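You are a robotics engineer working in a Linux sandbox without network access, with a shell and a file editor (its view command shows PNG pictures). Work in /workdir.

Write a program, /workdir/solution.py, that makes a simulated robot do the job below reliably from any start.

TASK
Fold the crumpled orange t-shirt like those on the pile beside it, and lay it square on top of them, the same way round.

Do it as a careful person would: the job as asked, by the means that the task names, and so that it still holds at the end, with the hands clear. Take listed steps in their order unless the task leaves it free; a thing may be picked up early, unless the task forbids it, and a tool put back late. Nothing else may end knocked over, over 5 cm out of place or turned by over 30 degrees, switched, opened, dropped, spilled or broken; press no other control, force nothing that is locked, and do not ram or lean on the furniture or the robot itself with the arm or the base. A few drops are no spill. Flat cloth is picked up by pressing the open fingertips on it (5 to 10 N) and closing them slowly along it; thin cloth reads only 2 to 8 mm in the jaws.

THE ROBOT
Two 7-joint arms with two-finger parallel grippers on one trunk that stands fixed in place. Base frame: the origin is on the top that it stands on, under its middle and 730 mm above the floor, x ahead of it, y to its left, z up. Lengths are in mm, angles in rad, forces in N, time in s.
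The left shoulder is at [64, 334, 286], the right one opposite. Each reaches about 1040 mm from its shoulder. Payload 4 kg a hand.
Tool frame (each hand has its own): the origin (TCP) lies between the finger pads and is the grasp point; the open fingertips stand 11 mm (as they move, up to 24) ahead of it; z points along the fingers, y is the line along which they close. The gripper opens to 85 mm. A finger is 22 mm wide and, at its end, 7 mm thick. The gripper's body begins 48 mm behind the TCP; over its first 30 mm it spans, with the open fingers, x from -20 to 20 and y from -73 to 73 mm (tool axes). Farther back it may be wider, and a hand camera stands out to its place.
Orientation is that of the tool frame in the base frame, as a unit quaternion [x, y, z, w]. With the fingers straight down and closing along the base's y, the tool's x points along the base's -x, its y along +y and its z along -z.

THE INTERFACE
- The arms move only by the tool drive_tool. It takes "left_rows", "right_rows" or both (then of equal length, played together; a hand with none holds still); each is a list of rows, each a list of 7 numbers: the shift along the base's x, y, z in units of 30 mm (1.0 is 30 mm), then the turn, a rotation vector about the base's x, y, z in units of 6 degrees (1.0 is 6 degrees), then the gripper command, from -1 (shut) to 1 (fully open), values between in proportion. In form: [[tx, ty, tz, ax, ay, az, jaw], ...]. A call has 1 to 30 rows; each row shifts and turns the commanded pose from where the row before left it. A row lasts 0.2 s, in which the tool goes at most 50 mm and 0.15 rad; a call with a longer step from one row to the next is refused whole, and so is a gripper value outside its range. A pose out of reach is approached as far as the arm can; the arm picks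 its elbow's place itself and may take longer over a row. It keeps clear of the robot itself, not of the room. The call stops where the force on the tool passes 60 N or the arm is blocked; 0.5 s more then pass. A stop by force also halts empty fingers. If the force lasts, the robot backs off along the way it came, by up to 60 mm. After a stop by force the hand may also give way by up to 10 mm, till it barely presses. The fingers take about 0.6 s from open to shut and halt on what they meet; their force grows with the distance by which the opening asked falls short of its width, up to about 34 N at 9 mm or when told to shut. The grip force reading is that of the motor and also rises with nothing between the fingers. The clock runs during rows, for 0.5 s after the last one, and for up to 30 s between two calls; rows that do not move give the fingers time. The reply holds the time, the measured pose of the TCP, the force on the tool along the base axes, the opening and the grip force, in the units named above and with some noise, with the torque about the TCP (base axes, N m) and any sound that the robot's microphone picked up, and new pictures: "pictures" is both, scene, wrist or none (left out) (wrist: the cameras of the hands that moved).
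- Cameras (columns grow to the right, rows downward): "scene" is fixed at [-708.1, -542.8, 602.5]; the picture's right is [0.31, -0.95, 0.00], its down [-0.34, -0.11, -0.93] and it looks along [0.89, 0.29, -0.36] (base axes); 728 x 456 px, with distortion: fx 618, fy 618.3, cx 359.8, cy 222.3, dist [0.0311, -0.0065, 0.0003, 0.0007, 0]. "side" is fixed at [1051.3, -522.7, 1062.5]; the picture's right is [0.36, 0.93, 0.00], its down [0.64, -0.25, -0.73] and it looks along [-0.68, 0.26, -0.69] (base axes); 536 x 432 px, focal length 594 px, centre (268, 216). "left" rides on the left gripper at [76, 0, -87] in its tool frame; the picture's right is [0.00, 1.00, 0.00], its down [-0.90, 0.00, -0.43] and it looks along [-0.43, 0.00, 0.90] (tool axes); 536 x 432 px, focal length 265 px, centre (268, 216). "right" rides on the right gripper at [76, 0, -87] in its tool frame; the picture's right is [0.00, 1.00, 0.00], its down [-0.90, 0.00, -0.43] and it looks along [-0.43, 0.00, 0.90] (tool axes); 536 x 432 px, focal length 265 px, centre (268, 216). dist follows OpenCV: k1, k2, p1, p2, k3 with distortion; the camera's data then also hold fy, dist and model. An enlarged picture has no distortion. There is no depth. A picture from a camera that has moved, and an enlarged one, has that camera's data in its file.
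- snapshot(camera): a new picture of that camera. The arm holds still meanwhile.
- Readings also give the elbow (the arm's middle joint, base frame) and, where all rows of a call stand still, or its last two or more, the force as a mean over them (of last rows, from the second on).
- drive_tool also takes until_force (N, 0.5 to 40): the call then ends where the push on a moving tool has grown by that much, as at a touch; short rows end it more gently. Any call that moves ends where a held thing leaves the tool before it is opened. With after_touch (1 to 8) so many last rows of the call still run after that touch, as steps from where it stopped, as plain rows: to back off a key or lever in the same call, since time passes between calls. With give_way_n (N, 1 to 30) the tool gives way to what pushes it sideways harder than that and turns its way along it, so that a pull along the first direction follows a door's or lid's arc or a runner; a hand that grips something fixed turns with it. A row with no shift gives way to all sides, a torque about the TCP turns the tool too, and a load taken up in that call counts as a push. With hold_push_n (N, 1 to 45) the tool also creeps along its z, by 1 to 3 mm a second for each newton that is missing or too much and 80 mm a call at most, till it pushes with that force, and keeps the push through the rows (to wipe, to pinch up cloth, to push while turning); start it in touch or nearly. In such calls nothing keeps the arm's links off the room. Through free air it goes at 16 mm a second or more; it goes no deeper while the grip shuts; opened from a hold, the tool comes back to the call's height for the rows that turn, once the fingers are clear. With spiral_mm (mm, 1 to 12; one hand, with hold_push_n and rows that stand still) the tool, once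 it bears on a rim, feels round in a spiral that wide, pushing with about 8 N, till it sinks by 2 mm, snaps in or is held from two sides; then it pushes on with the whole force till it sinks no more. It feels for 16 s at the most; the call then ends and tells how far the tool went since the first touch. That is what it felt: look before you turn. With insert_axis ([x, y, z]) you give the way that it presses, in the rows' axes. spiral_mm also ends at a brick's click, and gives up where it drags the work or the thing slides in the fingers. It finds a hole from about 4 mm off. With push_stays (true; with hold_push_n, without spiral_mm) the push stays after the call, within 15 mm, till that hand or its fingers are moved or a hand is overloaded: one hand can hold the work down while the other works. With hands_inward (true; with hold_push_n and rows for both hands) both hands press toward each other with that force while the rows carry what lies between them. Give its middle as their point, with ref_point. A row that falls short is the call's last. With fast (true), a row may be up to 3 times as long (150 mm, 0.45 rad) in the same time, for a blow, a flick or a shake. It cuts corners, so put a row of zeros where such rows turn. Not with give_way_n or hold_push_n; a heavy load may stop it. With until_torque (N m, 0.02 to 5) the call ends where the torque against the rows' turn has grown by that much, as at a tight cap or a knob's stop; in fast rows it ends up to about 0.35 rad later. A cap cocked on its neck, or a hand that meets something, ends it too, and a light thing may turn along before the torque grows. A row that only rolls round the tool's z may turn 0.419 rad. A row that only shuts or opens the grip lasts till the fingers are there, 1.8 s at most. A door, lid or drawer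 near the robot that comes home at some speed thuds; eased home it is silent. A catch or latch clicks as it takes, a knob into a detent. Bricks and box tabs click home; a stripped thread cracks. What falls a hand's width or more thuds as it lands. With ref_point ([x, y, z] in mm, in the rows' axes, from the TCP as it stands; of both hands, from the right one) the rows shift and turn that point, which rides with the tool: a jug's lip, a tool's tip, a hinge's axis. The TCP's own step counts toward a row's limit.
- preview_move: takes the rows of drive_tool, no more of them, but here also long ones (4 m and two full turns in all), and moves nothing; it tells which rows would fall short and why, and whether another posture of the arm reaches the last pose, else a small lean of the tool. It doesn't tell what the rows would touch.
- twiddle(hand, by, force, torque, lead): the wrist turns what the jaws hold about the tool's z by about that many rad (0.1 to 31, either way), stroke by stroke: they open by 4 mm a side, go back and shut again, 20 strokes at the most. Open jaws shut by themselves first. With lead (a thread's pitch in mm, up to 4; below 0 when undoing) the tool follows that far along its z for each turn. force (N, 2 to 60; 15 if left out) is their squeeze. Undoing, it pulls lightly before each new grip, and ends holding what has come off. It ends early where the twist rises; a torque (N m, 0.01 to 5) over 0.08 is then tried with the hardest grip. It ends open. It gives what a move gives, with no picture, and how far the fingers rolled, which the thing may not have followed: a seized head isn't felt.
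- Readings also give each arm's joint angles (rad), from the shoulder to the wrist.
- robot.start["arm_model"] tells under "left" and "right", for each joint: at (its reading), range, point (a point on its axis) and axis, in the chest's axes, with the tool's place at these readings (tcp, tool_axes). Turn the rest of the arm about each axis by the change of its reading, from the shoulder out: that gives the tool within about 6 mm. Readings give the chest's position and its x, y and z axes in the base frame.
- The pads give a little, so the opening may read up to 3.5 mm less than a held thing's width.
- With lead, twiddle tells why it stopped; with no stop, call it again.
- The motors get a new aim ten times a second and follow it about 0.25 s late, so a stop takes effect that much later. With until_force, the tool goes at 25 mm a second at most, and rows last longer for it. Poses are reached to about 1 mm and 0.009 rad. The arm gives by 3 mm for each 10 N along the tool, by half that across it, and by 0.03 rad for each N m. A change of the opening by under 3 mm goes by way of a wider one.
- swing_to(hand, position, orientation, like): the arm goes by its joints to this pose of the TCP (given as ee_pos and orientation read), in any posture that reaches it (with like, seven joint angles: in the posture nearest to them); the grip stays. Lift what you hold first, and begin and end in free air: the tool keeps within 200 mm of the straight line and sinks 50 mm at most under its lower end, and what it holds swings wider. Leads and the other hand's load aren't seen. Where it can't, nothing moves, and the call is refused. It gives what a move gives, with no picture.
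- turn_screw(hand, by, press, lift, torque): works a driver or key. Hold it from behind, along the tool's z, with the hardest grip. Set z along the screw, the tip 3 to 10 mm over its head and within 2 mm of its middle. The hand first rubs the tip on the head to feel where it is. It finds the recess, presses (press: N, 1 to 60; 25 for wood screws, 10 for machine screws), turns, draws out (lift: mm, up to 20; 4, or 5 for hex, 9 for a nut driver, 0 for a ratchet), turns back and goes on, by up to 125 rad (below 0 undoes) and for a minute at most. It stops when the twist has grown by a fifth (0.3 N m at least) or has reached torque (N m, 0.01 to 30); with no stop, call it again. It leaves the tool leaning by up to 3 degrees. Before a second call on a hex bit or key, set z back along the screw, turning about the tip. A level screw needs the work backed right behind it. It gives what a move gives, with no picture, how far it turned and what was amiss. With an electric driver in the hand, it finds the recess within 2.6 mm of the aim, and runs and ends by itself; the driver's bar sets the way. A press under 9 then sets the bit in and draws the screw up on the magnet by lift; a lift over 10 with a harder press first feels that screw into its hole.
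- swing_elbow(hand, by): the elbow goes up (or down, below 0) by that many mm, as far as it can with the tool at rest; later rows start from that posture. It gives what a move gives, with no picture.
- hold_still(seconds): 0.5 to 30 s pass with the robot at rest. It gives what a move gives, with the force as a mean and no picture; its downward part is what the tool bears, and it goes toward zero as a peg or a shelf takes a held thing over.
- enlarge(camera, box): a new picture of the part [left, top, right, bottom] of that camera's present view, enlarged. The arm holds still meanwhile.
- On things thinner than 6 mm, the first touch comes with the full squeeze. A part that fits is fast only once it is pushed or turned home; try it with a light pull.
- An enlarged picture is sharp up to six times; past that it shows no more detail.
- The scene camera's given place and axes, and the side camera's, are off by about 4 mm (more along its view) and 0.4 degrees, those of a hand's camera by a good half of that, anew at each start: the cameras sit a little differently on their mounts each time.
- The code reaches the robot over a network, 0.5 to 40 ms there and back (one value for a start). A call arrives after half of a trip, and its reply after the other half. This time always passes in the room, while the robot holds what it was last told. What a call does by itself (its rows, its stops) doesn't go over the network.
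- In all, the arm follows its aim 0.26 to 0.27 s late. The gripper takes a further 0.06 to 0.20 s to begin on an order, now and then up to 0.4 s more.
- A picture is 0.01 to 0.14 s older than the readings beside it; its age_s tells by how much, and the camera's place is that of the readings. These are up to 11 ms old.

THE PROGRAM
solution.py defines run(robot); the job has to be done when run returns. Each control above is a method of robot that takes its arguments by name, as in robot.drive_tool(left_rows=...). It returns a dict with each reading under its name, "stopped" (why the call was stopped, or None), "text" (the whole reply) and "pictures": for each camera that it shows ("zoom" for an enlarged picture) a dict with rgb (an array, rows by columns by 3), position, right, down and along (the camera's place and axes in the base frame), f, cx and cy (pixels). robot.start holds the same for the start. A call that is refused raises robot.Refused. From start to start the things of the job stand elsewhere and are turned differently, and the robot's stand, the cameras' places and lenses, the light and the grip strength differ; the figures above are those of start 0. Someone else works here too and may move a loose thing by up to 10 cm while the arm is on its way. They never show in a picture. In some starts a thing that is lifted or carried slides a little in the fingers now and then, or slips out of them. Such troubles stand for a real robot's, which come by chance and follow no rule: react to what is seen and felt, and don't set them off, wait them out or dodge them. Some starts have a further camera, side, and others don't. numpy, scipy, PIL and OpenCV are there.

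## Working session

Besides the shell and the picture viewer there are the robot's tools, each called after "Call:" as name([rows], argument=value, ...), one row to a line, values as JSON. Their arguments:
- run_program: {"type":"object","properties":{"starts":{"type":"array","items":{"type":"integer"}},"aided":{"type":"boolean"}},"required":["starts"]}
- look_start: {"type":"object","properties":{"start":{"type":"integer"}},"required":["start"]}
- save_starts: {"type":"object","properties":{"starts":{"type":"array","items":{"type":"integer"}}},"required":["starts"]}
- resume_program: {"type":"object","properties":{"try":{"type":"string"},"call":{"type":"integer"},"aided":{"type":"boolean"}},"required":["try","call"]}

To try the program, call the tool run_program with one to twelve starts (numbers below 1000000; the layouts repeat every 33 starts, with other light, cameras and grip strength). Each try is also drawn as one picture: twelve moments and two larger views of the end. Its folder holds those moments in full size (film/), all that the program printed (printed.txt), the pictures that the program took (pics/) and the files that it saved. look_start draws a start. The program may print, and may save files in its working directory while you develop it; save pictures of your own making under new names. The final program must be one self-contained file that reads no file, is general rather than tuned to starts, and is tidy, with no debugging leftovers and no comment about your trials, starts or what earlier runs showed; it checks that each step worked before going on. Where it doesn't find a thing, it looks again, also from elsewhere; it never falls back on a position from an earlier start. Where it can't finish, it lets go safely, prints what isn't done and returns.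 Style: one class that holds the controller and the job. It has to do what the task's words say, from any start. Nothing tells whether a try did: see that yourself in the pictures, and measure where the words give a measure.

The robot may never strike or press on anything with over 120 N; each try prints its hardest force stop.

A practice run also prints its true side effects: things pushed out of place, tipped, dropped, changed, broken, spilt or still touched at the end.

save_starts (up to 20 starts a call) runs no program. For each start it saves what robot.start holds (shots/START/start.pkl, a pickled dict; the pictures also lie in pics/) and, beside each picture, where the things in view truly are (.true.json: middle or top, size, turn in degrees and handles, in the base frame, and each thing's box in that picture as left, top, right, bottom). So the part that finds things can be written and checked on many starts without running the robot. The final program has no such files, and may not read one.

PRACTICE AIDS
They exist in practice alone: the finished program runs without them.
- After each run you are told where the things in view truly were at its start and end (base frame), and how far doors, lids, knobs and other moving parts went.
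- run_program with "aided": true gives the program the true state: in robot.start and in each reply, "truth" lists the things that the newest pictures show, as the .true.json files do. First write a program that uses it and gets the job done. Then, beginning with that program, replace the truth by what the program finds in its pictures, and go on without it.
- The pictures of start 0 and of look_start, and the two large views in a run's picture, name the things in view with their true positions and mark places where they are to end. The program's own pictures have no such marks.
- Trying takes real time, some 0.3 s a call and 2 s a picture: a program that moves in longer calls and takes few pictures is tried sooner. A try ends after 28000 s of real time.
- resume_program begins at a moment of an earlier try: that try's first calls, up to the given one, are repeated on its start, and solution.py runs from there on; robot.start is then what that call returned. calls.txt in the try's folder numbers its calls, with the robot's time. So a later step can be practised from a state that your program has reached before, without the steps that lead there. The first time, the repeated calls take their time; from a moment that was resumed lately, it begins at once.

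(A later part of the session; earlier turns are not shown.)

```bash
cd /workdir && cat dev/e6.py
```

```text
# rho, closing, opening, inset, hold, laying, half fold, bite, last lean
VARIANTS = [(1.6, 'a', 36, 22, 'S', 'sweep', 'H3', 30, 0.), (1.6, 'b', 36, 22, 'S', 'lean', 'H3low', 30, .6), (1.6, 'c', 28, 17, 'S', 'sweep', 'H2', 40, .6),
            (1.6, 'd', 36, 12, 'S', 'both', 'H2in', 40, 0.), (.8, 'a', 28, 17, 'S', 'lean', 'H3', 40, .6), (.8, 'b', 36, 12, 'S', 'sweep', 'H3low', 24, 0.),
            (.8, 'c', 36, 22, 'C', 'both', 'H3', 30, .6), (0., 'd', 28, 17, 'S', 'both', 'H2', 30, 0.), (0., 'a', 36, 22, 'S', 'plain', 'F4', 30, 0.),
            (2.2, 'b', 28, 10, 'S', 'both', 'H3', 40, 0.), (2.2, 'c', 42, 24, 'S', 'sweep', 'H2in', 30, .6), (2.2, 'a', 36, 22, 'C', 'lean', 'H3low', 40, .6)]
SG = {'left': 1, 'right': -1}
UPPER = np.vstack([[(171, 230)], OUTLINE[2:], OUTLINE[-2:5:-1] * MIRROR, [(-110, 455)]])


def unit(v):
    return v / length(v)


class Dev(DevMixin, ShirtFolder):
    def pts(self):
        return np.array(self.truth['own_corners'] + [self.truth['neck']], float)

    def shot(self, tag):
        self.note('SHOT', tag, self._n)
        for cam in ('scene', 'side'):
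            if cam in self.robot.start['pictures']: self.call('snapshot', camera=cam)

    def send(self, hands=HANDS, **options):
        try: super().send(hands, **options)
        except Mishap as e:
            self.note('MISHAP', e)
            if 'fell short' not in str(e): raise

    def see(self, hands, z=4.):
        pics = []
        for h in hands:
            p = dict(self.reply['pictures'][h]); o = OTHER[h]
            p['materials'] = materials(p) * ~(own_fingers(p) | hidden(p, arm_shape(o, self.pose[o])[0], ARM_RADII + 5))[..., None]; pics.append(p)
        self.cells = grid((-380, 0), 380)
        self.cloth, self.field, self.printed = cloth_map(pics, self.cells, z, (abs(self.cells[..., 1]) < 390) & (self.cells[..., 0] > -680))

    def edge(self, start, angle, band=15.):
        """How far the cloth reaches from start toward angle."""
        q = local(self.cells[self.cloth], start, angle); q = q[abs(q[:, 0]) < band]
        return np.median([q[abs(q[:, 0] - k * band * .6) < band * .4, 1].max(initial=0) for k in (-1, 0, 1)])

    def grip_pose(self, h, xy, closing, rel=0., z=21.):
        az = azimuth(h, np.asarray(xy, float)); yaw = az + rel + wrap(2 * (closing + np.pi / 2 - az - rel)) / 2
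        if abs(yaw - az) > 2.9: yaw -= np.pi * np.sign(yaw - az)
        return posed(h, xy, z, yaw)

    def pinch(self, grips, opening, draws=None, others=None, floor=110.):
        for attempt in range(2):
            for h in grips: self.jaw[h] = opening
            up = np.array([0, 0, 70., 0, 0, 0])
            self.travel({**(others or {}), **{h: g + up for h, g in grips.items()}}, floor)
            for f in (.5, .18, 0): self.step({h: g + f * up for h, g in grips.items()})
            shares = {'a': (0, .33, .67, 1), 'b': (0, 1, 1, 1), 'c': (0, .2, .4, .6, .8, 1), 'd': (0, .33, .67, 1)}[self.mode]
            for k, s in enumerate(shares):
                for h in grips: self.jaw[h] = max(opening * (1 - s), .85 * (self.mode == 'd'))
                self.step({h: g + [*((draws or {}).get(h, np.zeros(2)) * k / (len(shares) - 1)), -.25 * (k + 1) + .5, 0, 0, 0] for h, g in grips.items()})
            self.send()
            grips = {h: g for h, g in grips.items() if self.reply[h + '_width'] < 1.6}
            if not grips: return
            self.note('MISSED', list(grips)); others = None; opening += 10
            for h in grips:
                self.jaw[h] = opening
                if draws and h in draws: grips[h] = grips[h] + [*draws[h], 0, 0, 0, 0]
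            self.shift(list(grips), (0, 0, 40))
        raise Mishap('nothing in the jaws')

    def release(self, hands, sweeps=None, opening=40.):
        sweeps = sweeps or {}
        self.step()
        for h in hands: self.jaw[h] = 16. if h in sweeps else opening
        self.step()
        if sweeps:
            for k in range(2): self.step({h: self.pose[h] + [*(s / 2), 0, 0, 0, 0] for h, s in sweeps.items()})
        for k in range(2): self.step({h: self.pose[h] + [*(-30 * tool_axes(self.pose[h])[2]), 0, 0, 0] for h in hands})

    def look_pose(self, h):
        return self.outlook(h, -2.55 * SG[h], 310, .55, 470)

    def park(self, h, z=330):
        return posed(h, (-200, 285 * SG[h]), z)

    def look(self, tag, hands=HANDS, z=4.):
        for h in hands: self.jaw[h] = 85.
        self.travel({h: self.look_pose(h) for h in hands}, 130); self.send(pictures='wrist'); self.see(hands, z); self.shot(tag)

    def held(self, hands):
        for h in hands:
            if self.reply[h + '_width'] < 1.0: raise Mishap('slipped ' + h)

    def gate(self, h, az, z, rel=0.):
        az *= -SG[h]
        return posed(h, SHOULDER[h][:2] + 190 * heading(az), z, az + rel)

    def lay(self, paths, aims, pace=40., ramp=1):
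        """Follow the paths and let go; aims: for a hand, the way its edge is to fall."""
        ways, lean = {}, .55 * (self.laying in ('lean', 'both'))
        for h, path in paths.items():
            p = self.pose[h]; s = np.linspace(0, 1, len(path) + 1)
            ways[h] = led(h, np.vstack([p[:3], path]), p, posed(h, path[-1, :2], path[-1, 2], p[3]), s)
            if h in aims and h == 'left': ways[h][:, 4:] -= lean * np.clip((s[:, None] - .5) * 2, 0, 1) * aims[h]; ways[h][:, :2] += 23 * np.sin(lean) * np.clip((s[:, None] - .5) * 2, 0, 1) * aims[h]
        self.queue(ways, pace, ramp)
        self.release(list(paths), {h: a * (44 if self.laying in ('sweep', 'both') else .5) for h, a in aims.items()})

    def arc(self, start, to, height, z=33.):
        s = np.linspace(0, 1, 25)[1:]
        return np.column_stack([blend(start[:2], to, (s + (1 - np.cos(np.pi * s)) / 2) / 2), blend(start[2], z, s) + height * np.sin(np.pi * s) ** .9])

    def spread(self):
        one, two = 'right', 'left'
        self.swing(two, self.gate(two, 0.9, 450)); self.swing(two, self.gate(two, 2.6, 450))
        self.travel({two: self.park(two, 450)}, 400); self.send()
        self.swing(one, self.outlook(one, .6, 330, .5, 450)); self.call('snapshot', camera=one)
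        c, tip = np.array(self.truth['centre'][:2]), self.pts()[3, :2]; u = unit(tip - c)
        g = self.grip_pose(one, tip - 16 * u, bearing(u) + np.pi / 2, 2.6); flip = np.cos(g[3] - bearing(u)) < 0
        yaw = (1.57 if flip else 4.71 - 2 * np.pi * (self.rho > 1.1)) + self.rho; self.note('flip', flip, yaw)
        if not flip and abs(yaw - 3) > 2.7: yaw = np.clip(yaw, .4, 5.6)
        self.pinch({one: g}, 40.)
        p = self.pose[one]; rel = np.clip(yaw - 2.6, -2.2, 2.2); g = self.gate(one, 1.0, 590, np.clip(p[3] - 1, rel - 1.6, rel + 1.6))
        self.follow({one: [[*(c * .6 + .4 * p[:2]), 220], [*(c * .6 + .4 * g[:2]), 480], g[:3]]}, 80, 2, {one: g[3]}); self.send(); self.held([one])
        self.swing(one, self.gate(one, 2.6, 590, rel)); self.shot('gate')
        self.follow({one: [[-320, -190, 615], [-420, 60, 615]]}, 70, 2, {one: yaw}); self.step(); self.step()
        self.follow({one: [[-410, -310, 310]]}, 48, 1)
        self.jaw[two] = 85.; self.travel({two: self.look_pose(two)}, 400)
        self.send(pictures='wrist'); self.see([two]); self.shot('trail'); self.held([one])
        pts = self.cells[self.cloth]; far = pts[np.argmax(length(pts - self.pose[one][:2]))]; b = self.pts()[1, :2]
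        self.note('tail', far, 'error', length(far - b))
        if length(far - b) > 45: far = b; self.note('TAIL BY TRUTH')
        u = unit(unit(far - pts[length(pts - far) < 70].mean(0)) + unit(far - self.pose[one][:2]))
        g = self.grip_pose(two, far - 24 * u, bearing(u) + np.pi / 2, .6); self.pinch({two: g}, float(self.opening))
        yaws = {one: yaw + wrap((1.57 if flip else 4.71) - yaw), two: g[3] + wrap(1.57 - bearing(u))}
        if abs(yaws[one] - 3) > 2.6: yaws[one] = 1.57
        self.follow({one: [[-460, -255, 380], [-600, -245, 400]], two: [[-460, 190, 290], [-600, 245, 400]]}, 70, 1, yaws)
        self.send(); self.shot('diagonal'); self.held(HANDS)
        self.follow({h: [[-500, SG[h] * 245, 318], [-215, SG[h] * 245, 33]] for h in HANDS}); self.release([one]); self.look('diagonal down', [one]); self.held([two])
        o, a, score = fit_outline(self.cells, self.field, UPPER, np.arange(0, 6.28, .13)); P = self.pts()[:, :2]
        self.note('fit', o, a, score, 'neck', local(P[4], o, a), 'c', local(P[2], o, a), 'hand', local(self.pose[two][:2], o, a), 'print', self.printed.sum())
        if score < .6: raise Mishap('no fit')
        m = np.array([104., 438.]) if self.hold == 'S' else np.array([232., 345.])
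        g = self.grip_pose(one, placed([m], o, a)[0], a + np.pi / 2); self.pinch({one: g}, float(self.opening if self.hold == 'C' else max(self.opening, 34)))
        span = length(g[:2] - self.pose[two][:2]); mb = 150.; along = np.clip(np.sqrt(span ** 2 - (m[0] - mb) ** 2), *((404, 422) if self.hold == 'S' else (308, 325))); self.note('span', span, along)
        xf = -186.; y = 226. + {'H3': 90, 'H2': -85, 'F4': 115}[self.half[:2]]; self.y = y; ys = {one: y - along, two: y}; up = {one: m[0] - 104, two: mb - 104}; mid = (g[:2] + self.pose[two][:2]) / 2
        yaws = {one: g[3] + wrap(-1.57 - a)}
        self.follow({h: [[*((self.pose[h][:2] * .6 + .4 * np.array([-480, ys[h]]))), 250 + up[h] / 2], [-610, ys[h], 420 + up[h]]] for h in HANDS}, 65, 1, yaws)
        self.send(); self.shot('side hold'); self.held(HANDS)
        paths = {}
        for h in HANDS:
            low = 33 + max(up[h] - 14, 0) * .8
            down = np.vstack([blend(self.pose[h][:3], [-505, ys[h], 340 + up[h]], np.linspace(0, 1, 7)[1:]), blend([-505, ys[h], 340 + up[h]], [xf, ys[h], low], np.linspace(0, 1, 19)[1:])])
            back = max(up[h] - 14, 0) + 6 * (up[h] > 0); t = np.linspace(0, np.pi / 2, 7)[1:]
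            paths[h] = np.vstack([down, np.column_stack([xf - back * np.sin(t), 0 * t + ys[h], 33 + (low - 33) * np.cos(t)])])
        self.follow({h: p[:24] for h, p in paths.items()})
        self.lay({h: p[24:] for h, p in paths.items()}, {h: np.array([-1., 0]) for h in HANDS if up[h] > 0}, 30., 0)
        self.look('flat')

    def fold(self):
        line = np.vstack([[(-40, 0)], OUTLINE[1:], OUTLINE[-2:5:-1] * MIRROR])
        o, a, score = fit_outline(self.cells, self.field, line, -1.57 + np.arange(-.3, .31, .06))
        self.note('fit', o, a, score, 'truth', local(self.pts()[:, :2], o, a))
        if score < .45: o, a = np.array([-290., self.y + 14]), -1.57
        W = lambda x, y: placed([(x, y)], o, a)[0]; out = heading(a - np.pi / 2)
        x1 = [-self.edge(W(0, y), a + np.pi / 2) for y in (60, 150, 280, 380)]; self.note('first fold', x1)
        x2 = np.clip([x1[0] + 215, x1[3] + 215], 95, 122) - 2
        yh = -self.edge(W(135, 0), a + np.pi) if self.edge(W(135, 0), a + np.pi) > 0 else 60 - self.edge(W(135, 60), a + np.pi)
        ys = {'left': yh + 20, 'right': 335.}; ex = {h: self.edge(W(0, y), a - np.pi / 2, 10.) for h, y in ys.items()}; self.note('edges', ys, ex)
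        self.pinch({h: self.grip_pose(h, W(ex[h] - self.inset, ys[h]), a + np.pi / 2, .5 * SG[h]) for h in HANDS}, float(self.opening), {h: -out * (self.opening / 2 - 3) for h in HANDS}, floor=150)
        paths = {}
        for h, x in zip(HANDS, x2):
            d = ex[h] - self.inset - self.opening / 2 - x
            paths[h] = self.arc(self.pose[h], W(x - d + 6, ys[h]), max(.7 * d, 30), 33. + 3 * (h == 'right'))
        self.lay(paths, {h: -out for h in HANDS}); self.look('strip')
        e = [(self.edge(W(0, y), a - np.pi / 2), -self.edge(W(0, y), a + np.pi / 2)) for y in (60, 150, 280, 380)]; xc = np.mean(e, 1)
        y0, y1 = 200 - self.edge(W(xc[0], 200), a + np.pi), 200 + self.edge(W(xc[3], 200), a); self.note('strip', e, y0, y1)
        h = 'left'; fwd = heading(a); op = float(max(self.opening, 34)); ins = op / 2 + 4
        if self.half == 'F4':
            self.pinch({h: self.grip_pose(h, W(xc[3], y1 - ins), a, -1.2)}, op, {h: -fwd * (op / 2 - 3)}, {'right': self.park('right')})
            self.out, self.chest = a, a
            return h, 465.
        yf = y1 + 16 - 240
        if self.half.startswith('H3'): y, x, xe, sg = y0 + ins, xc[0], xc[3], 1
        else: y, x, xe, sg, h = y1 - ins - 55 * (self.half == 'H2in'), xc[3], xc[0], -1, 'right'
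        self.pinch({h: self.grip_pose(h, W(x, y), a)}, op, {h: sg * fwd * (op / 2 - 3) * (self.half != 'H2in')}, {OTHER[h]: self.park(OTHER[h])})
        d = abs(y + sg * op / 2 * (self.half != 'H2in') - yf)
        self.laying = 'sweep'
        self.lay({h: self.arc(self.pose[h], W(xe, yf + sg * (d - 12)), 85 if self.half == 'H3low' else .85 * d, 40.)}, {h: sg * fwd}, 45.)
        self.look('packet', z=10.)
        mid = yf + sg * 110; back = a + np.pi * (sg > 0)
        ends = [mid - sg * self.edge(W(np.mean(xc) + dx, mid), back) for dx in (-55, 0, 55)]; yq = ends[1] + sg * 45
        sides = self.edge(W(0, yq), a - np.pi / 2), -self.edge(W(0, yq), a + np.pi / 2); self.note('packet', ends, sides, 'length', self.edge(W(np.mean(xc), ends[1]), back + np.pi))
        self.out = back + np.clip(np.arctan2(ends[2] - ends[0], 110), -.2, .2); self.chest = self.out + np.pi * (sg < 0)
        h = 'left'; op = self.bite + 14.
        self.pinch({h: self.grip_pose(h, W(np.mean(sides), ends[1] + sg * (self.bite - op / 2)), self.out, -1.4 if sg > 0 else 1.4, 22.)}, op, {h: -heading(self.out) * op / 4}, {'right': self.park('right')} if sg < 0 else None)
        return h, 244. - self.bite + 23

    def place(self, h, hang):
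        p = self.pose[h]; pile = np.array(self.true_pile['centre'][:2]); z = min(hang + 110, 585)
        toward = p[:2] - .5 * min(hang, 300) * heading(self.out)
        want = np.pi if self.half != 'F4' else 0.
        az = azimuth(h, pile); yaw = az + wrap(p[3] + want - self.chest - az)
        rel = np.sign(yaw - az) * 1.57; g = self.gate(h, 2.6, z, rel)
        toward[1] = max(toward[1], 40)
        self.follow({h: [[*(p[:2] + .7 * (toward - p[:2])), .55 * hang], [*toward, hang + 30]]}, 55, 1)
        self.send(pictures='wrist'); self.shot('hanging packet'); self.held([h])
        self.follow({h: [[*(toward + g[:2]) / 2 + (-20, 30), z], g[:3]]}, 55, 1, {h: g[3]}); self.send()
        self.swing(h, self.gate(h, .7, z, rel)); fwd = np.array([1., 0]); s = np.linspace(0, 1, 25)[1:]
        if self.half == 'F4':
            self.follow({h: [[pile[0] - 140, pile[1], 62 + hang + 15]]}, 60, 1, {h: yaw}); self.send(); self.shot('over pile')
            self.follow({h: [[pile[0] + 122, pile[1], 62 + 235]]}); fwd = -fwd; end = np.array([pile[0] - 122 + 55, pile[1], 62 + 42])
        else:
            self.follow({h: [[pile[0] - 155, pile[1], 62 + hang + 12]]}, 60, 1, {h: yaw}); self.send(); self.shot('over pile')
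            end = np.array([pile[0] + 122 - self.bite + 4, pile[1], 62 + 36])
        self.held([h]); self.laying = 'both' if self.last else 'sweep'
        self.lay({h: blend(self.pose[h][:3], end, s)}, {h: fwd}, 36.); self.jaw[h] = 85.
        self.travel({h: np.array([pile[0] - 60, pile[1], 380, 0, .4, 0])}, 200); self.send(pictures='wrist'); self.shot('end')

    def go(self):
        c = self.robot.start['left_ee_pos']
        key = [(356.9, 118.5), (456.1, 58.2), (452.5, 82.3), (537.9, 75.5), (441.3, 129.3, 298.8), (455.3, 62.3), (441.1, 129.5, 301.1), (451.4, 86.8), (441.9, 126.4), (452.7, 81.1), (366.3, 85.3), (535.9, 90.6)]
        v = int(np.argmin([np.abs(np.subtract(k, c[:len(k)])).sum() for k in key]))
        self.rho, self.mode, self.opening, self.inset, self.hold, self.laying, self.half, self.bite, self.last = VARIANTS[v]; print('variant', v, VARIANTS[v])
        try:
            self.spread()
            self.place(*self.fold())
        except Exception as e:
            self.note(_tb.format_exc()); print('ENDED', repr(e)[:150])
            self.shot('mishap')


def run(robot):
    Dev(robot).go()
```

```bash
cd /workdir && cat dev/mock.py && cat dev/st.py dev/sh.py && ls runs/010_start4 runs/010_start4/pics | head -100
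```

```text
"""A cheap stand-in for the robot: perfect arms, a one-layer cloth without self-contact, flat-shaded pictures."""
import os
os.environ['OMP_NUM_THREADS'] = os.environ['OPENBLAS_NUM_THREADS'] = '1'
import numpy as np, cv2, pickle, scipy.sparse as sp
from scipy.spatial import Delaunay
from scipy.spatial.transform import Rotation as Rot
cv2.setNumThreads(1)
HANDS = ('left', 'right')
HALF = [(0, 0), (56, 16), (150, -29), (270, -107), (216, -201), (172, -190), (167, -465), (0, -465)]
KEY = [(-167, -465), (167, -465), (270, -107), (-270, -107), (0, 0)]
# robot place in the table frame and its turn
LAY = {}
for s in (2, 6, 18, 21, 25, 26, 30): LAY[s] = (-303, -248, 0)
for s in (4, 5, 8, 9, 10, 12, 14, 16, 20, 22, 28, 31, 32): LAY[s] = (-403, -247, 0)
LAY.update({11: (-503, -247, 0), 0: (-303, -298, 45), 17: (-404, -298, 45), 24: (-253, -297, 45), 27: (-353, -298, 45), 19: (-703, -348, 45),
            29: (-603, -347, 45), 3: (-753, -398, 45), 13: (-753, -398, 45), 15: (-753, -298, 45), 1: (-703, -247, -45), 23: (-503, -247, -45), 7: (-203, -148, -90)})
TABLE = np.array([(180, 150), (180, -650), (-885, -650), (-1020, -515), (-1020, 150)], float)


def R2(a): return np.array([[np.cos(a), -np.sin(a)], [np.sin(a), np.cos(a)]])


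def mesh(h=24):
    out = np.array(HALF[:-1] + [(-x, y) for x, y in HALF[-2:0:-1]], float)
    pts = []
    for a, b in zip(out, np.roll(out, -1, 0)):
        n = max(1, round(np.linalg.norm(b - a) / h)); pts += [a + (b - a) * i / n for i in range(n)]
    c = out.astype(np.float32)
    for j, y in enumerate(np.arange(-10, -480, -h * .87)):
        for x in np.arange(-288, 290, h) + (j % 2) * h / 2:
            if cv2.pointPolygonTest(c, (float(x), float(y)), True) > h * .55: pts.append((x, y))
    pts = np.array(pts); tri = Delaunay(pts).simplices
    tri = np.array([t for t in tri if cv2.pointPolygonTest(c, tuple(map(float, pts[t].mean(0))), True) > 2])
    return pts, tri


class Cloth:
    def __init__(self, bend=12.):
        self.uv, self.tri = mesh(); n = self.n = len(self.uv); self.dt = dt = .0125
        ed = {}
        for t in self.tri:
            for i in range(3): ed.setdefault(tuple(sorted((t[i], t[(i + 1) % 3]))), []).append(t[(i + 2) % 3])
        E = np.array(list(ed)); m = len(E)
        self.D = sp.csr_matrix((np.tile([1., -1], m), (np.repeat(np.arange(m), 2), E.ravel())), (m, n)); self.DT = self.D.T.tocsr()
        self.L = np.linalg.norm(self.D @ self.uv, axis=1); B = np.zeros((n, n))
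        for (a, b), o in ed.items():
            if len(o) == 2:
                ids = [a, b, *o]; w = np.linalg.svd(np.vstack([self.uv[ids].T, np.ones(4)]))[2][-1]; B[np.ix_(ids, ids)] += np.outer(w, w)
        self.k = 60.; self.A = np.eye(n) + self.k * (self.DT @ self.D).toarray() + bend * dt * dt * 200 * B
        self.pins = {}; self.inv = {}; self.key = [int(np.argmin(np.linalg.norm(self.uv - k, axis=1))) for k in KEY]
        self.x = np.column_stack([self.uv, np.full(n, 2.)]); self.v = np.zeros((n, 3)); self.air = np.zeros(n); self.t = 0; self.calm = 0

    def step(self, targets, ground):
        dt = self.dt; ids = np.concatenate([p[0] for p in self.pins.values()] + [np.zeros(0, int)]); key = tuple(ids)
        if key not in self.inv:
            A = self.A.copy(); A[ids, ids] += 3000; self.inv = {key: np.linalg.inv(A).astype(np.float32)}
        y = self.x + dt * self.v * .985; y[:, 2] -= 9810 * dt * dt; base = y.copy()
        for h, (i, off) in self.pins.items(): base[i] += 3000 * (targets[h][0] + off @ targets[h][1].T)
        g = ground(self.x); lam = getattr(self, 'lam', np.zeros((self.n, 3))); x = self.x + dt * self.v
        for it in range(8):
            d = self.D @ x; d *= (self.k * self.L / np.sqrt((d * d).sum(1) + 1e-9))[:, None]
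            x = self.x + self.inv[key] @ (base + lam + self.DT @ d - self.Ax).astype(np.float32) if it else None
            if x is None:
                self.Ax = self.A @ self.x; self.Ax[ids] += 3000 * self.x[ids]
                x = self.x + self.inv[key] @ (base + lam + self.DT @ d - self.Ax).astype(np.float32)
            lam[:, 2] = np.maximum(0, lam[:, 2] + 1.5 * (g - x[:, 2])); lam[:, :2] -= 1.5 * (x - self.x)[:, :2]
            lam[:, :2] *= np.minimum(1, .6 * lam[:, 2] / np.sqrt((lam[:, :2] ** 2).sum(1) + 1e-12))[:, None]
        x[:, 2] = np.maximum(x[:, 2], np.minimum(g, self.x[:, 2] + 6) - 1)
        self.lam = lam; self.v = (x - self.x) / dt; self.x = x; self.t += dt; self.air[x[:, 2] > g + 18] = self.t


class Refused(Exception): pass


class Robot:
    Refused = Refused

    def __init__(self, start, S=None, render=None, seed=0):
        self.S, self.render, self.rng = S, render, np.random.default_rng(seed + start)
        s0 = pickle.load(open(f'/workdir/shots/{start % 33}/start.pkl', 'rb')); x, y, a = LAY[start % 33]; a = np.radians(a)
        self.to_base = lambda p: (np.asarray(p, float) - (x, y)) @ R2(a)
        self.table, self.pile, self.pile_yaw = self.to_base(TABLE), self.to_base((0, 0)), -a
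        self.p = {h: np.array(s0[h + '_ee_pos'], float) for h in HANDS}; self.r = {h: Rot.from_quat(s0[h + '_orientation']) for h in HANDS}
        self.w = {h: 85. for h in HANDS}; self.t = 0; self.awake_t = 0; self.awake = False; self.worst = []; self.frames = []; self.ncall = 0; self.hook = None
        self.c = c = Cloth()
        import json, glob
        tr = [t for f in glob.glob(f'/workdir/shots/{start % 33}/pics/*.true.json') for t in (lambda j: j if isinstance(j, list) else j.get('things', j.get('truth')))(json.load(open(f))) if 'crew' in t['name']][0]
        cen, tip = np.array(tr['centre'][:2]), np.array(tr['own_corners'][3][:2]); u = (tip - cen) / np.linalg.norm(tip - cen)
        # a heap: zigzag pleats both ways, with one sleeve sticking out
        d = c.uv - KEY[3]; e1 = np.array([.8, -.6]); s, n = d @ e1, d @ np.array([.6, .8])
        zig = lambda v, w: w / 2 - np.abs((v + w / 2) % (2 * w) - w)
        al = np.where(s < 150, 150 - s, zig(s - 150, 170)); ac = zig(n, 190)
        c.x = np.column_stack([cen + al[:, None] * u + ac[:, None] * np.array([-u[1], u[0]]), 3 + s * .06 + np.abs(n) * .05 * (s > 80)])
        self.start = self.reply(None, HANDS); self.start['pictures'] = self.pictures(HANDS) if render else {}

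    def ground(self, x):
        q = (x[:, :2] - self.pile) @ R2(self.pile_yaw); g = np.where((np.abs(q[:, 0]) < 122) & (np.abs(q[:, 1]) < 107), 64., 2.)
        return g

    def off_table(self):
        t = self.table.astype(np.float32); return max(-cv2.pointPolygonTest(t, tuple(map(float, p[:2])), True) for p in self.c.x[::3] if p[2] < 30) if (self.c.x[::3, 2] < 30).any() else -99

    def pictures(self, cams): return {h: self.render(self, h) for h in cams} if self.render else {}

    def reply(self, pictures, moved):
        c = self.c; r = {'stopped': None, 'text': '', 't': round(self.t, 1), 'pictures': self.pictures(moved) if pictures in ('wrist', 'both') else {}}
        for h in HANDS:
            held = h in c.pins
            r.update({h + '_ee_pos': self.p[h].round(1).tolist(), h + '_orientation': self.r[h].as_quat().tolist(), h + '_width': max(self.w[h], 3. if held else .1),
                      h + '_grasp_force': 35. * (self.w[h] < 3), h + '_wrist_force': [0, 0, 0], h + '_joint angles': [0] * 7, h + '_elbow': self.elbow(h)})
        box = cv2.boxPoints(cv2.minAreaRect(c.x[:, :2].astype(np.float32)))
        r['truth'] = [{'name': 'crew', 'centre': c.x.mean(0).round().tolist(), 'own_corners': c.x[c.key[:4]].round().tolist(), 'neck': c.x[c.key[4]].round().tolist(),
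                       'corners': np.column_stack([box, 0 * box[:, 0]]).round().tolist(), 'lies_open': .9, 'top_z': c.x[:, 2].max().round()},
                      {'name': 'folded', 'centre': [*self.pile, 52], 'yaw': 90 + np.degrees(self.pile_yaw)}]
        return r

    def elbow(self, h):
        S = self.S; f = S.ShirtFolder.__new__(S.ShirtFolder); f.reply = {h + '_ee_pos': self.p[h], h + '_orientation': self.r[h].as_quat()}
        return S.arm_shape(h, f.measured(h))[0][1].tolist()

    def check(self):
        S = self.S
        if S is None: return
        poses = {}
        for h in HANDS:
            f = S.ShirtFolder.__new__(S.ShirtFolder); f.reply = {h + '_ee_pos': self.p[h], h + '_orientation': self.r[h].as_quat()}; poses[h] = f.measured(h)
        m = S.margins(poses)
        if m.min() < -3: self.worst.append((self.ncall, round(self.t, 1), int(m.argmin()), round(m.min())))

    def advance(self, goals, dur):
        c = self.c; n = max(1, round(dur / c.dt)); start = {h: (self.p[h].copy(), self.r[h]) for h in HANDS}
        if c.pins: c.calm = 0
        if self.awake and c.calm < 80:
            rv = {h: (goals[h][1] * start[h][1].inv()).as_rotvec() for h in goals}
            for i in range(1, n + 1):
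                tg = {h: (start[h][0] + (goals[h][0] - start[h][0]) * i / n, (Rot.from_rotvec(rv[h] * i / n) * start[h][1]).as_matrix()) if h in goals else (start[h][0], start[h][1].as_matrix()) for h in c.pins}
                c.step(tg, self.ground); c.calm += 1
        for h in goals: self.p[h], self.r[h] = goals[h]
        self.t += dur; self.awake_t += dur * self.awake; self.check()

    def jaw(self, h, w):
        c = self.c
        if w < 3 <= self.w[h]:
            M = self.r[h].as_matrix(); loc = (c.x - self.p[h]) @ M; self.w[h] = 36
            i = np.where((np.abs(loc[:, 0]) < 17) & (np.abs(loc[:, 1]) < self.w[h] / 2 + 2) & (loc[:, 2] < 30) & (loc[:, 2] > -10))[0]
            if len(i) and (not self.awake or any(self.p[k][2] > 150 for k in c.pins)):
                corner = min(c.key[:4], key=lambda k: np.linalg.norm(c.x[k] - self.p[h]) - .3 * max([np.linalg.norm(c.uv[k] - c.uv[v[0][0]]) for v in c.pins.values()] + [0]))
                if np.linalg.norm(c.x[corner] - self.p[h]) < 90: i = np.where(np.linalg.norm(c.uv - c.uv[corner], axis=1) < 36)[0]; loc[i] = np.clip(loc[i] - loc[i].mean(0), -15, 15) + (0, 0, 18)
            if len(i):
                off = loc[i].copy(); off[:, 2] = np.minimum(off[:, 2], 21) - .3 * (self.w[h] / 2 - np.abs(off[:, 1])); off[:, 1] *= .8
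                c.pins[h] = (i, off); self.awake = True
        if w > 8 and h in c.pins: del c.pins[h]
        self.w[h] = w

    def drive_tool(self, left_rows=None, right_rows=None, pictures=None, fast=False, hold_push_n=None, until_force=None):
        rows = {h: np.array(r, float) for h, r in (('left', left_rows), ('right', right_rows)) if r is not None}; self.ncall += 1
        n = {len(r) for r in rows.values()}; assert len(n) == 1 and 1 <= min(n) <= 30, n
        assert not (fast and hold_push_n)
        for r in rows.values():
            assert np.isfinite(r).all() and np.abs(r[:, 6]).max() <= 1
            assert np.linalg.norm(r[:, :3], axis=1).max() * 30 <= 50 * (3 if fast else 1) and np.radians(np.linalg.norm(r[:, 3:6], axis=1).max() * 6) <= .15 * (3 if fast else 1), r
        if hold_push_n:
            for h in rows:
                z = self.r[h].apply([0, 0, 1]); gap = self.p[h][2] - 24 * -z[2] - self.ground(self.p[h][None])[0] + 2
                self.advance({h: (self.p[h] + z * gap / -z[2], self.r[h])}, max(.1, gap / 20))
        for i in range(min(n)):
            goals = {h: (self.p[h] + 30 * r[i, :3], Rot.from_rotvec(r[i, 3:6] * 6, degrees=True) * self.r[h]) for h, r in rows.items()}
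            dw = max(abs((r[i, 6] + 1) * 42.5 - self.w[h]) for h, r in rows.items()); still = all(np.abs(r[i, :6]).max() < 1e-6 for r in rows.values())
            for h, r in rows.items():
                self.jaw(h, (r[i, 6] + 1) * 42.5)
                if goals[h][0][2] < 12: self.worst.append((self.ncall, 'table', h, goals[h][0].round()))
            self.advance(goals, .7 if still and dw > 2 else .2)
            if self.hook: self.hook(self)
        self.advance({}, .5); self.frames.append((self.ncall, self.t, self.c.x.copy(), self.c.air.copy(), {h: self.p[h].copy() for h in HANDS}))
        return self.reply(pictures, list(rows))

    def swing_to(self, hand, position, orientation, like=None):
        S = self.S; f = S.ShirtFolder.__new__(S.ShirtFolder); ends = []; self.ncall += 1
        for p, q in ((self.p[hand], self.r[hand].as_quat()), (position, orientation)):
            f.reply = {hand + '_ee_pos': p, hand + '_orientation': q}; ends.append(f.measured(hand))
        ends = np.array(ends); base = S.SHOULDER[hand][:2]; az = S.azimuth(hand, ends); rad = S.length(ends[:, :2] - base)
        dur = 1 + max(abs(az[1] - az[0]), abs(np.diff(ends[:, 3] - az)[0])) / .4; n = round(dur / .2)
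        for s in (1 - np.cos(np.pi * np.arange(1, n + 1) / n)) / 2:
            pose = S.blend(*ends, s); a = S.blend(*az, s); pose[:2] = base + S.blend(*rad, s) * S.heading(a)
            pose[4:] = S.blend(R2(a - az[0]) @ ends[0, 4:], R2(a - az[1]) @ ends[1, 4:], s)
            self.advance({hand: (pose[:3], S.rotation(pose))}, .2)
        return self.reply(None, [])

    def snapshot(self, camera):
        self.t += .05; r = self.reply(None, [])
        if camera in HANDS: r['pictures'] = self.pictures([camera])
        return r

    def enlarge(self, camera, box):
        self.t += .05; r = self.reply(None, [])
        if self.render: r['pictures'] = {'zoom': self.render(self, camera, box)}
        return r

    def hold_still(self, seconds):
        self.advance({}, seconds); return self.reply(None, [])

    def film(self, path, pick=None, cols=8, scale=5.):
        tiles = []
        for k, t, x, air, p in (self.frames if pick is None else [self.frames[i] for i in pick]):
            px = lambda q: (np.stack([800 - q[..., 1], 1000 - q[..., 0]], -1) / scale).astype(np.int32)
            im = np.full((int(1800 / scale), int(1600 / scale), 3), 60, np.uint8); cv2.fillPoly(im, [px(self.table)], (120, 165, 200))
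            cv2.fillPoly(im, [px(self.pile + np.array([(122, 107), (122, -107), (-122, -107), (-122, 107)]) @ R2(self.pile_yaw).T)], (30, 60, 150))
            T = self.c.tri; nz = np.cross(x[T[:, 1]] - x[T[:, 0]], x[T[:, 2]] - x[T[:, 0]])[:, 2]
            for i in np.lexsort((x[T, 2].mean(1), air[T].mean(1))):
                col = (45, 100, 220) if nz[i] > 0 else (160, 90, 60)
                if self.c.uv[T[i], 1].mean() > -40 and abs(self.c.uv[T[i], 0].mean()) < 70: col = (0, 255, 255)
                cv2.fillConvexPoly(im, px(x[T[i]]), col)
            for c in ((60, 330), (60, -330), (0, 0)): cv2.circle(im, tuple(map(int, px(np.array(c, float)))), int(46 / scale), (230, 230, 230), -1)
            for h, c in zip(HANDS, ((60, 330), (60, -330))):
                cv2.line(im, tuple(map(int, px(np.array(c, float)))), tuple(map(int, px(p[h]))), (255, 255, 255), 1); cv2.putText(im, '%d' % p[h][2], tuple(map(int, px(p[h]))), 0, .35, (0, 255, 0))
            cv2.putText(im, f'#{k} {t:.0f}s', (3, 14), 0, .45, (255, 255, 255)); tiles.append(im)
        while len(tiles) % cols: tiles.append(0 * tiles[0])
        cv2.imwrite(path, np.vstack([np.hstack(tiles[i:i + cols]) for i in range(0, len(tiles), cols)]))
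# st.py RUNGLOB tags cols scale : top views of the wrist pictures taken before each SHOT tag
import sys,glob,re; sys.path.insert(0,'dev')
import numpy as np,cv2
from sh import top,sheet
def stages(run):
    groups={}
    for f in sorted(glob.glob(run+'/pics/*.png')):
        if '/000_' not in f and ('left' in f or 'right' in f): groups.setdefault(f.split('/')[-1][:3],[]).append(f)
    wr=list(groups.values()); k=-1; res={}; new=False; truth=None
    for l in open(run+'/log.txt'):
        if 'TRUTH {' in l: truth=eval(l[l.index('{'):])
        if l.startswith('#') and ("'camera': 'left'" in l or "'camera': 'right'" in l or 'pictures' in l): k+=1; new=True
        if l.startswith('SHOT') and new: res[l[5:].rsplit(' ',1)[0]]=(wr[k],truth); new=False
    return res
if __name__=='__main__':
    tiles=[]
    runs=[r for g in sys.argv[1].split(',') for r in sorted(glob.glob(g))]
    for run in runs:
        S=stages(run)
        for tag in sys.argv[2].split(','):
            if tag not in S: continue
            f=S[tag][0]
            if tag=='trail': f=f[:1]
            if tag=='diagonal down': f=f[1:]
            a=top(f,x0=-110,x1=-650,y0=400,y1=-370,sc=float(sys.argv[4])); cv2.putText(a,run[9:]+' '+tag,(4,16),0,.55,(0,255,0),1); tiles.append(a)
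    sheet(tiles,int(sys.argv[3]))
# top views of the table from the wrist pictures: sh.py out x0 x1 y0 y1 scale cols files
import sys,numpy as np,cv2,json
sys.path.insert(0,'dev')
from mos import load,ortho,proj
def top(files,x0=-50,x1=-680,y0=370,y1=-370,sc=1.5,z=6):
    X,Y=np.meshgrid(np.arange(x0,x1,-sc),np.arange(y0,y1,-sc),indexing='ij'); P=np.dstack([X,Y,0*X+z]); A=0;W=1e-9
    for f in files:
        p=load(f[:-4]); uv,d=proj(p,P)
        ok=(d>1)&(uv[...,0]>0)&(uv[...,0]<535)&(uv[...,1]>0)&((uv[...,1]<252)|((abs(uv[...,0]-268)<85)&(uv[...,1]<370)))
        w=ok*(300/np.linalg.norm(P-p['position'],axis=-1))**30; A=A+ortho(p,P)*w[...,None]; W=W+w*1e9/1e9
    W=np.where(W>1.0001e-9,W-1e-9,1) ; return np.clip(A/W[...,None],0,255).astype(np.uint8)
def top(files,x0=-50,x1=-680,y0=370,y1=-370,sc=1.5,z=6):
    X,Y=np.meshgrid(np.arange(x0,x1,-sc),np.arange(y0,y1,-sc),indexing='ij'); P=np.dstack([X,Y,0*X+z]); A=np.zeros(P.shape,np.uint8); B=np.full(X.shape,1e9)
    for f in files:
        p=load(f[:-4]); uv,d=proj(p,P)
        ok=(d>1)&(uv[...,0]>0)&(uv[...,0]<535)&(uv[...,1]>0)&((uv[...,1]<252)|((abs(uv[...,0]-268)<85)&(uv[...,1]<370)))
        r=np.where(ok,np.linalg.norm(P-p['position'],axis=-1),2e9); m=r<B; A[m]=ortho(p,P)[m]; B[m]=r[m]
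    return A
def sheet(tiles,cols,out='dev/o.png'):
    while len(tiles)%cols: tiles.append(0*tiles[0])
    cv2.imwrite(out,np.vstack([np.hstack(tiles[i:i+cols]) for i in range(0,len(tiles),cols)])[:,:,::-1])
def shots(run):
    """tag -> wrist pictures and truth just before the SHOT note"""
    import glob,re
    pics=sorted(glob.glob(run+'/pics/*.png'))[4 if glob.glob(run+'/pics/000_side.png') else 3:]; groups={}
    for f in pics: groups.setdefault(f.split('/')[-1][:3],[]).append(f)
    wr=[[f for f in g if 'left' in f or 'right' in f] for g in groups.values()]; wr=[w for w in wr if w]
    res=[];cur=None;truth=None;k=0
    for l in open(run+'/log.txt'):
        if 'TRUTH' in l: truth=eval(l[l.index('{'):])
        if l.startswith('#') and ("'camera': 'left'" in l or "'camera': 'right'" in l): k+=1
        if l.startswith('#') and 'pictures' in l: pend=True; cur=l
        if l.startswith('SHOT') and cur: res.append((l[5:].strip(),truth)); cur=None
    return wr,res
if __name__=='__main__':
    import glob
    tiles=[]
    for run in sorted(glob.glob(sys.argv[1])):
        wr,res=shots(run)
        for i in map(int,sys.argv[2].split(',')):
            if i>=len(wr): continue
            a=top(wr[i],sc=float(sys.argv[4])); cv2.putText(a,run[5:]+' '+str(i),(4,16),0,.55,(0,255,0),1); tiles.append(a)
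    sheet(tiles,int(sys.argv[3]))
runs/010_start4:
calls.txt
film
film.png
log.txt
pics
printed.txt
solution.py

runs/010_start4/pics:
000_left.json
000_left.png
000_right.json
000_right.png
000_scene.json
000_scene.png
000_side.json
000_side.png
008_right.json
008_right.png
014_scene.json
014_scene.png
015_side.json
015_side.png
016_left.json
016_left.png
016_right.json
016_right.png
018_scene.json
018_scene.png
019_side.json
019_side.png
023_scene.json
023_scene.png
024_side.json
024_side.png
025_left.json
025_left.png
025_right.json
025_right.png
027_scene.json
027_scene.png
028_side.json
028_side.png
032_scene.json
032_scene.png
033_side.json
033_side.png
036_left.json
036_left.png
036_right.json
036_right.png
037_scene.json
037_scene.png
038_side.json
038_side.png
041_left.json
041_left.png
041_right.json
041_right.png
043_scene.json
043_scene.png
044_side.json
044_side.png
046_left.json
046_left.png
046_right.json
046_right.png
048_scene.json
048_scene.png
049_side.json
049_side.png
051_left.json
051_left.png
051_right.json
051_right.png
052_scene.json
052_scene.png
053_side.json
053_side.png
058_scene.json
058_scene.png
059_side.json
059_side.png
060_left.json
060_left.png
060_right.json
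060_right.png
062_scene.json
062_scene.png
063_side.json
063_side.png
```

View /workdir/start0/pics/000_side.png

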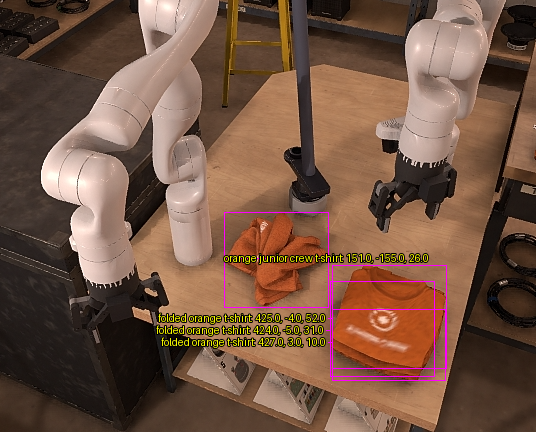

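```bash
cd /workdir && python3 dev/st.py 'runs/010_start4,runs/010_start8,runs/010_start12' 'diagonal down,flat,strip,packet' 4 1.8 && cat runs/010_start4/printed.txt && grep -n "TRUTH" runs/010_start4/log.txt | tail -3
```

```text
variant 0 (1.6, 'a', 36, 22, 'S', 'sweep', 'H3', 30, 0.0)
165:     TRUTH {'centre': [398.0, 236.0, 82.0], 'corners': [[278.0, 142.0, 45.0], [465.0, 141.0, 81.0], [481.0, 318.0, 76.0], [288.0, 321.0, 72.0]], 'top_z': 114.0, 'own_corners': [[282.0, 159.0, 53.0], [281.0, 291.0, 62.0], [367.0, 186.0, 86.0], [405.0, 259.0, 85.0]], 'lies_open': 0.24, 'neck': [302.0, 231.0, 64.0]}
168:     TRUTH {'centre': [398.0, 236.0, 82.0], 'corners': [[278.0, 142.0, 45.0], [465.0, 141.0, 81.0], [481.0, 318.0, 76.0], [288.0, 321.0, 72.0]], 'top_z': 114.0, 'own_corners': [[282.0, 159.0, 53.0], [281.0, 291.0, 62.0], [367.0, 186.0, 86.0], [405.0, 259.0, 85.0]], 'lies_open': 0.24, 'neck': [302.0, 231.0, 64.0]}
170:     TRUTH {'centre': [398.0, 236.0, 82.0], 'corners': [[278.0, 142.0, 45.0], [465.0, 141.0, 81.0], [481.0, 318.0, 76.0], [288.0, 321.0, 72.0]], 'top_z': 114.0, 'own_corners': [[282.0, 159.0, 53.0], [281.0, 291.0, 62.0], [367.0, 186.0, 86.0], [405.0, 259.0, 85.0]], 'lies_open': 0.24, 'neck': [302.0, 231.0, 64.0]}
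```

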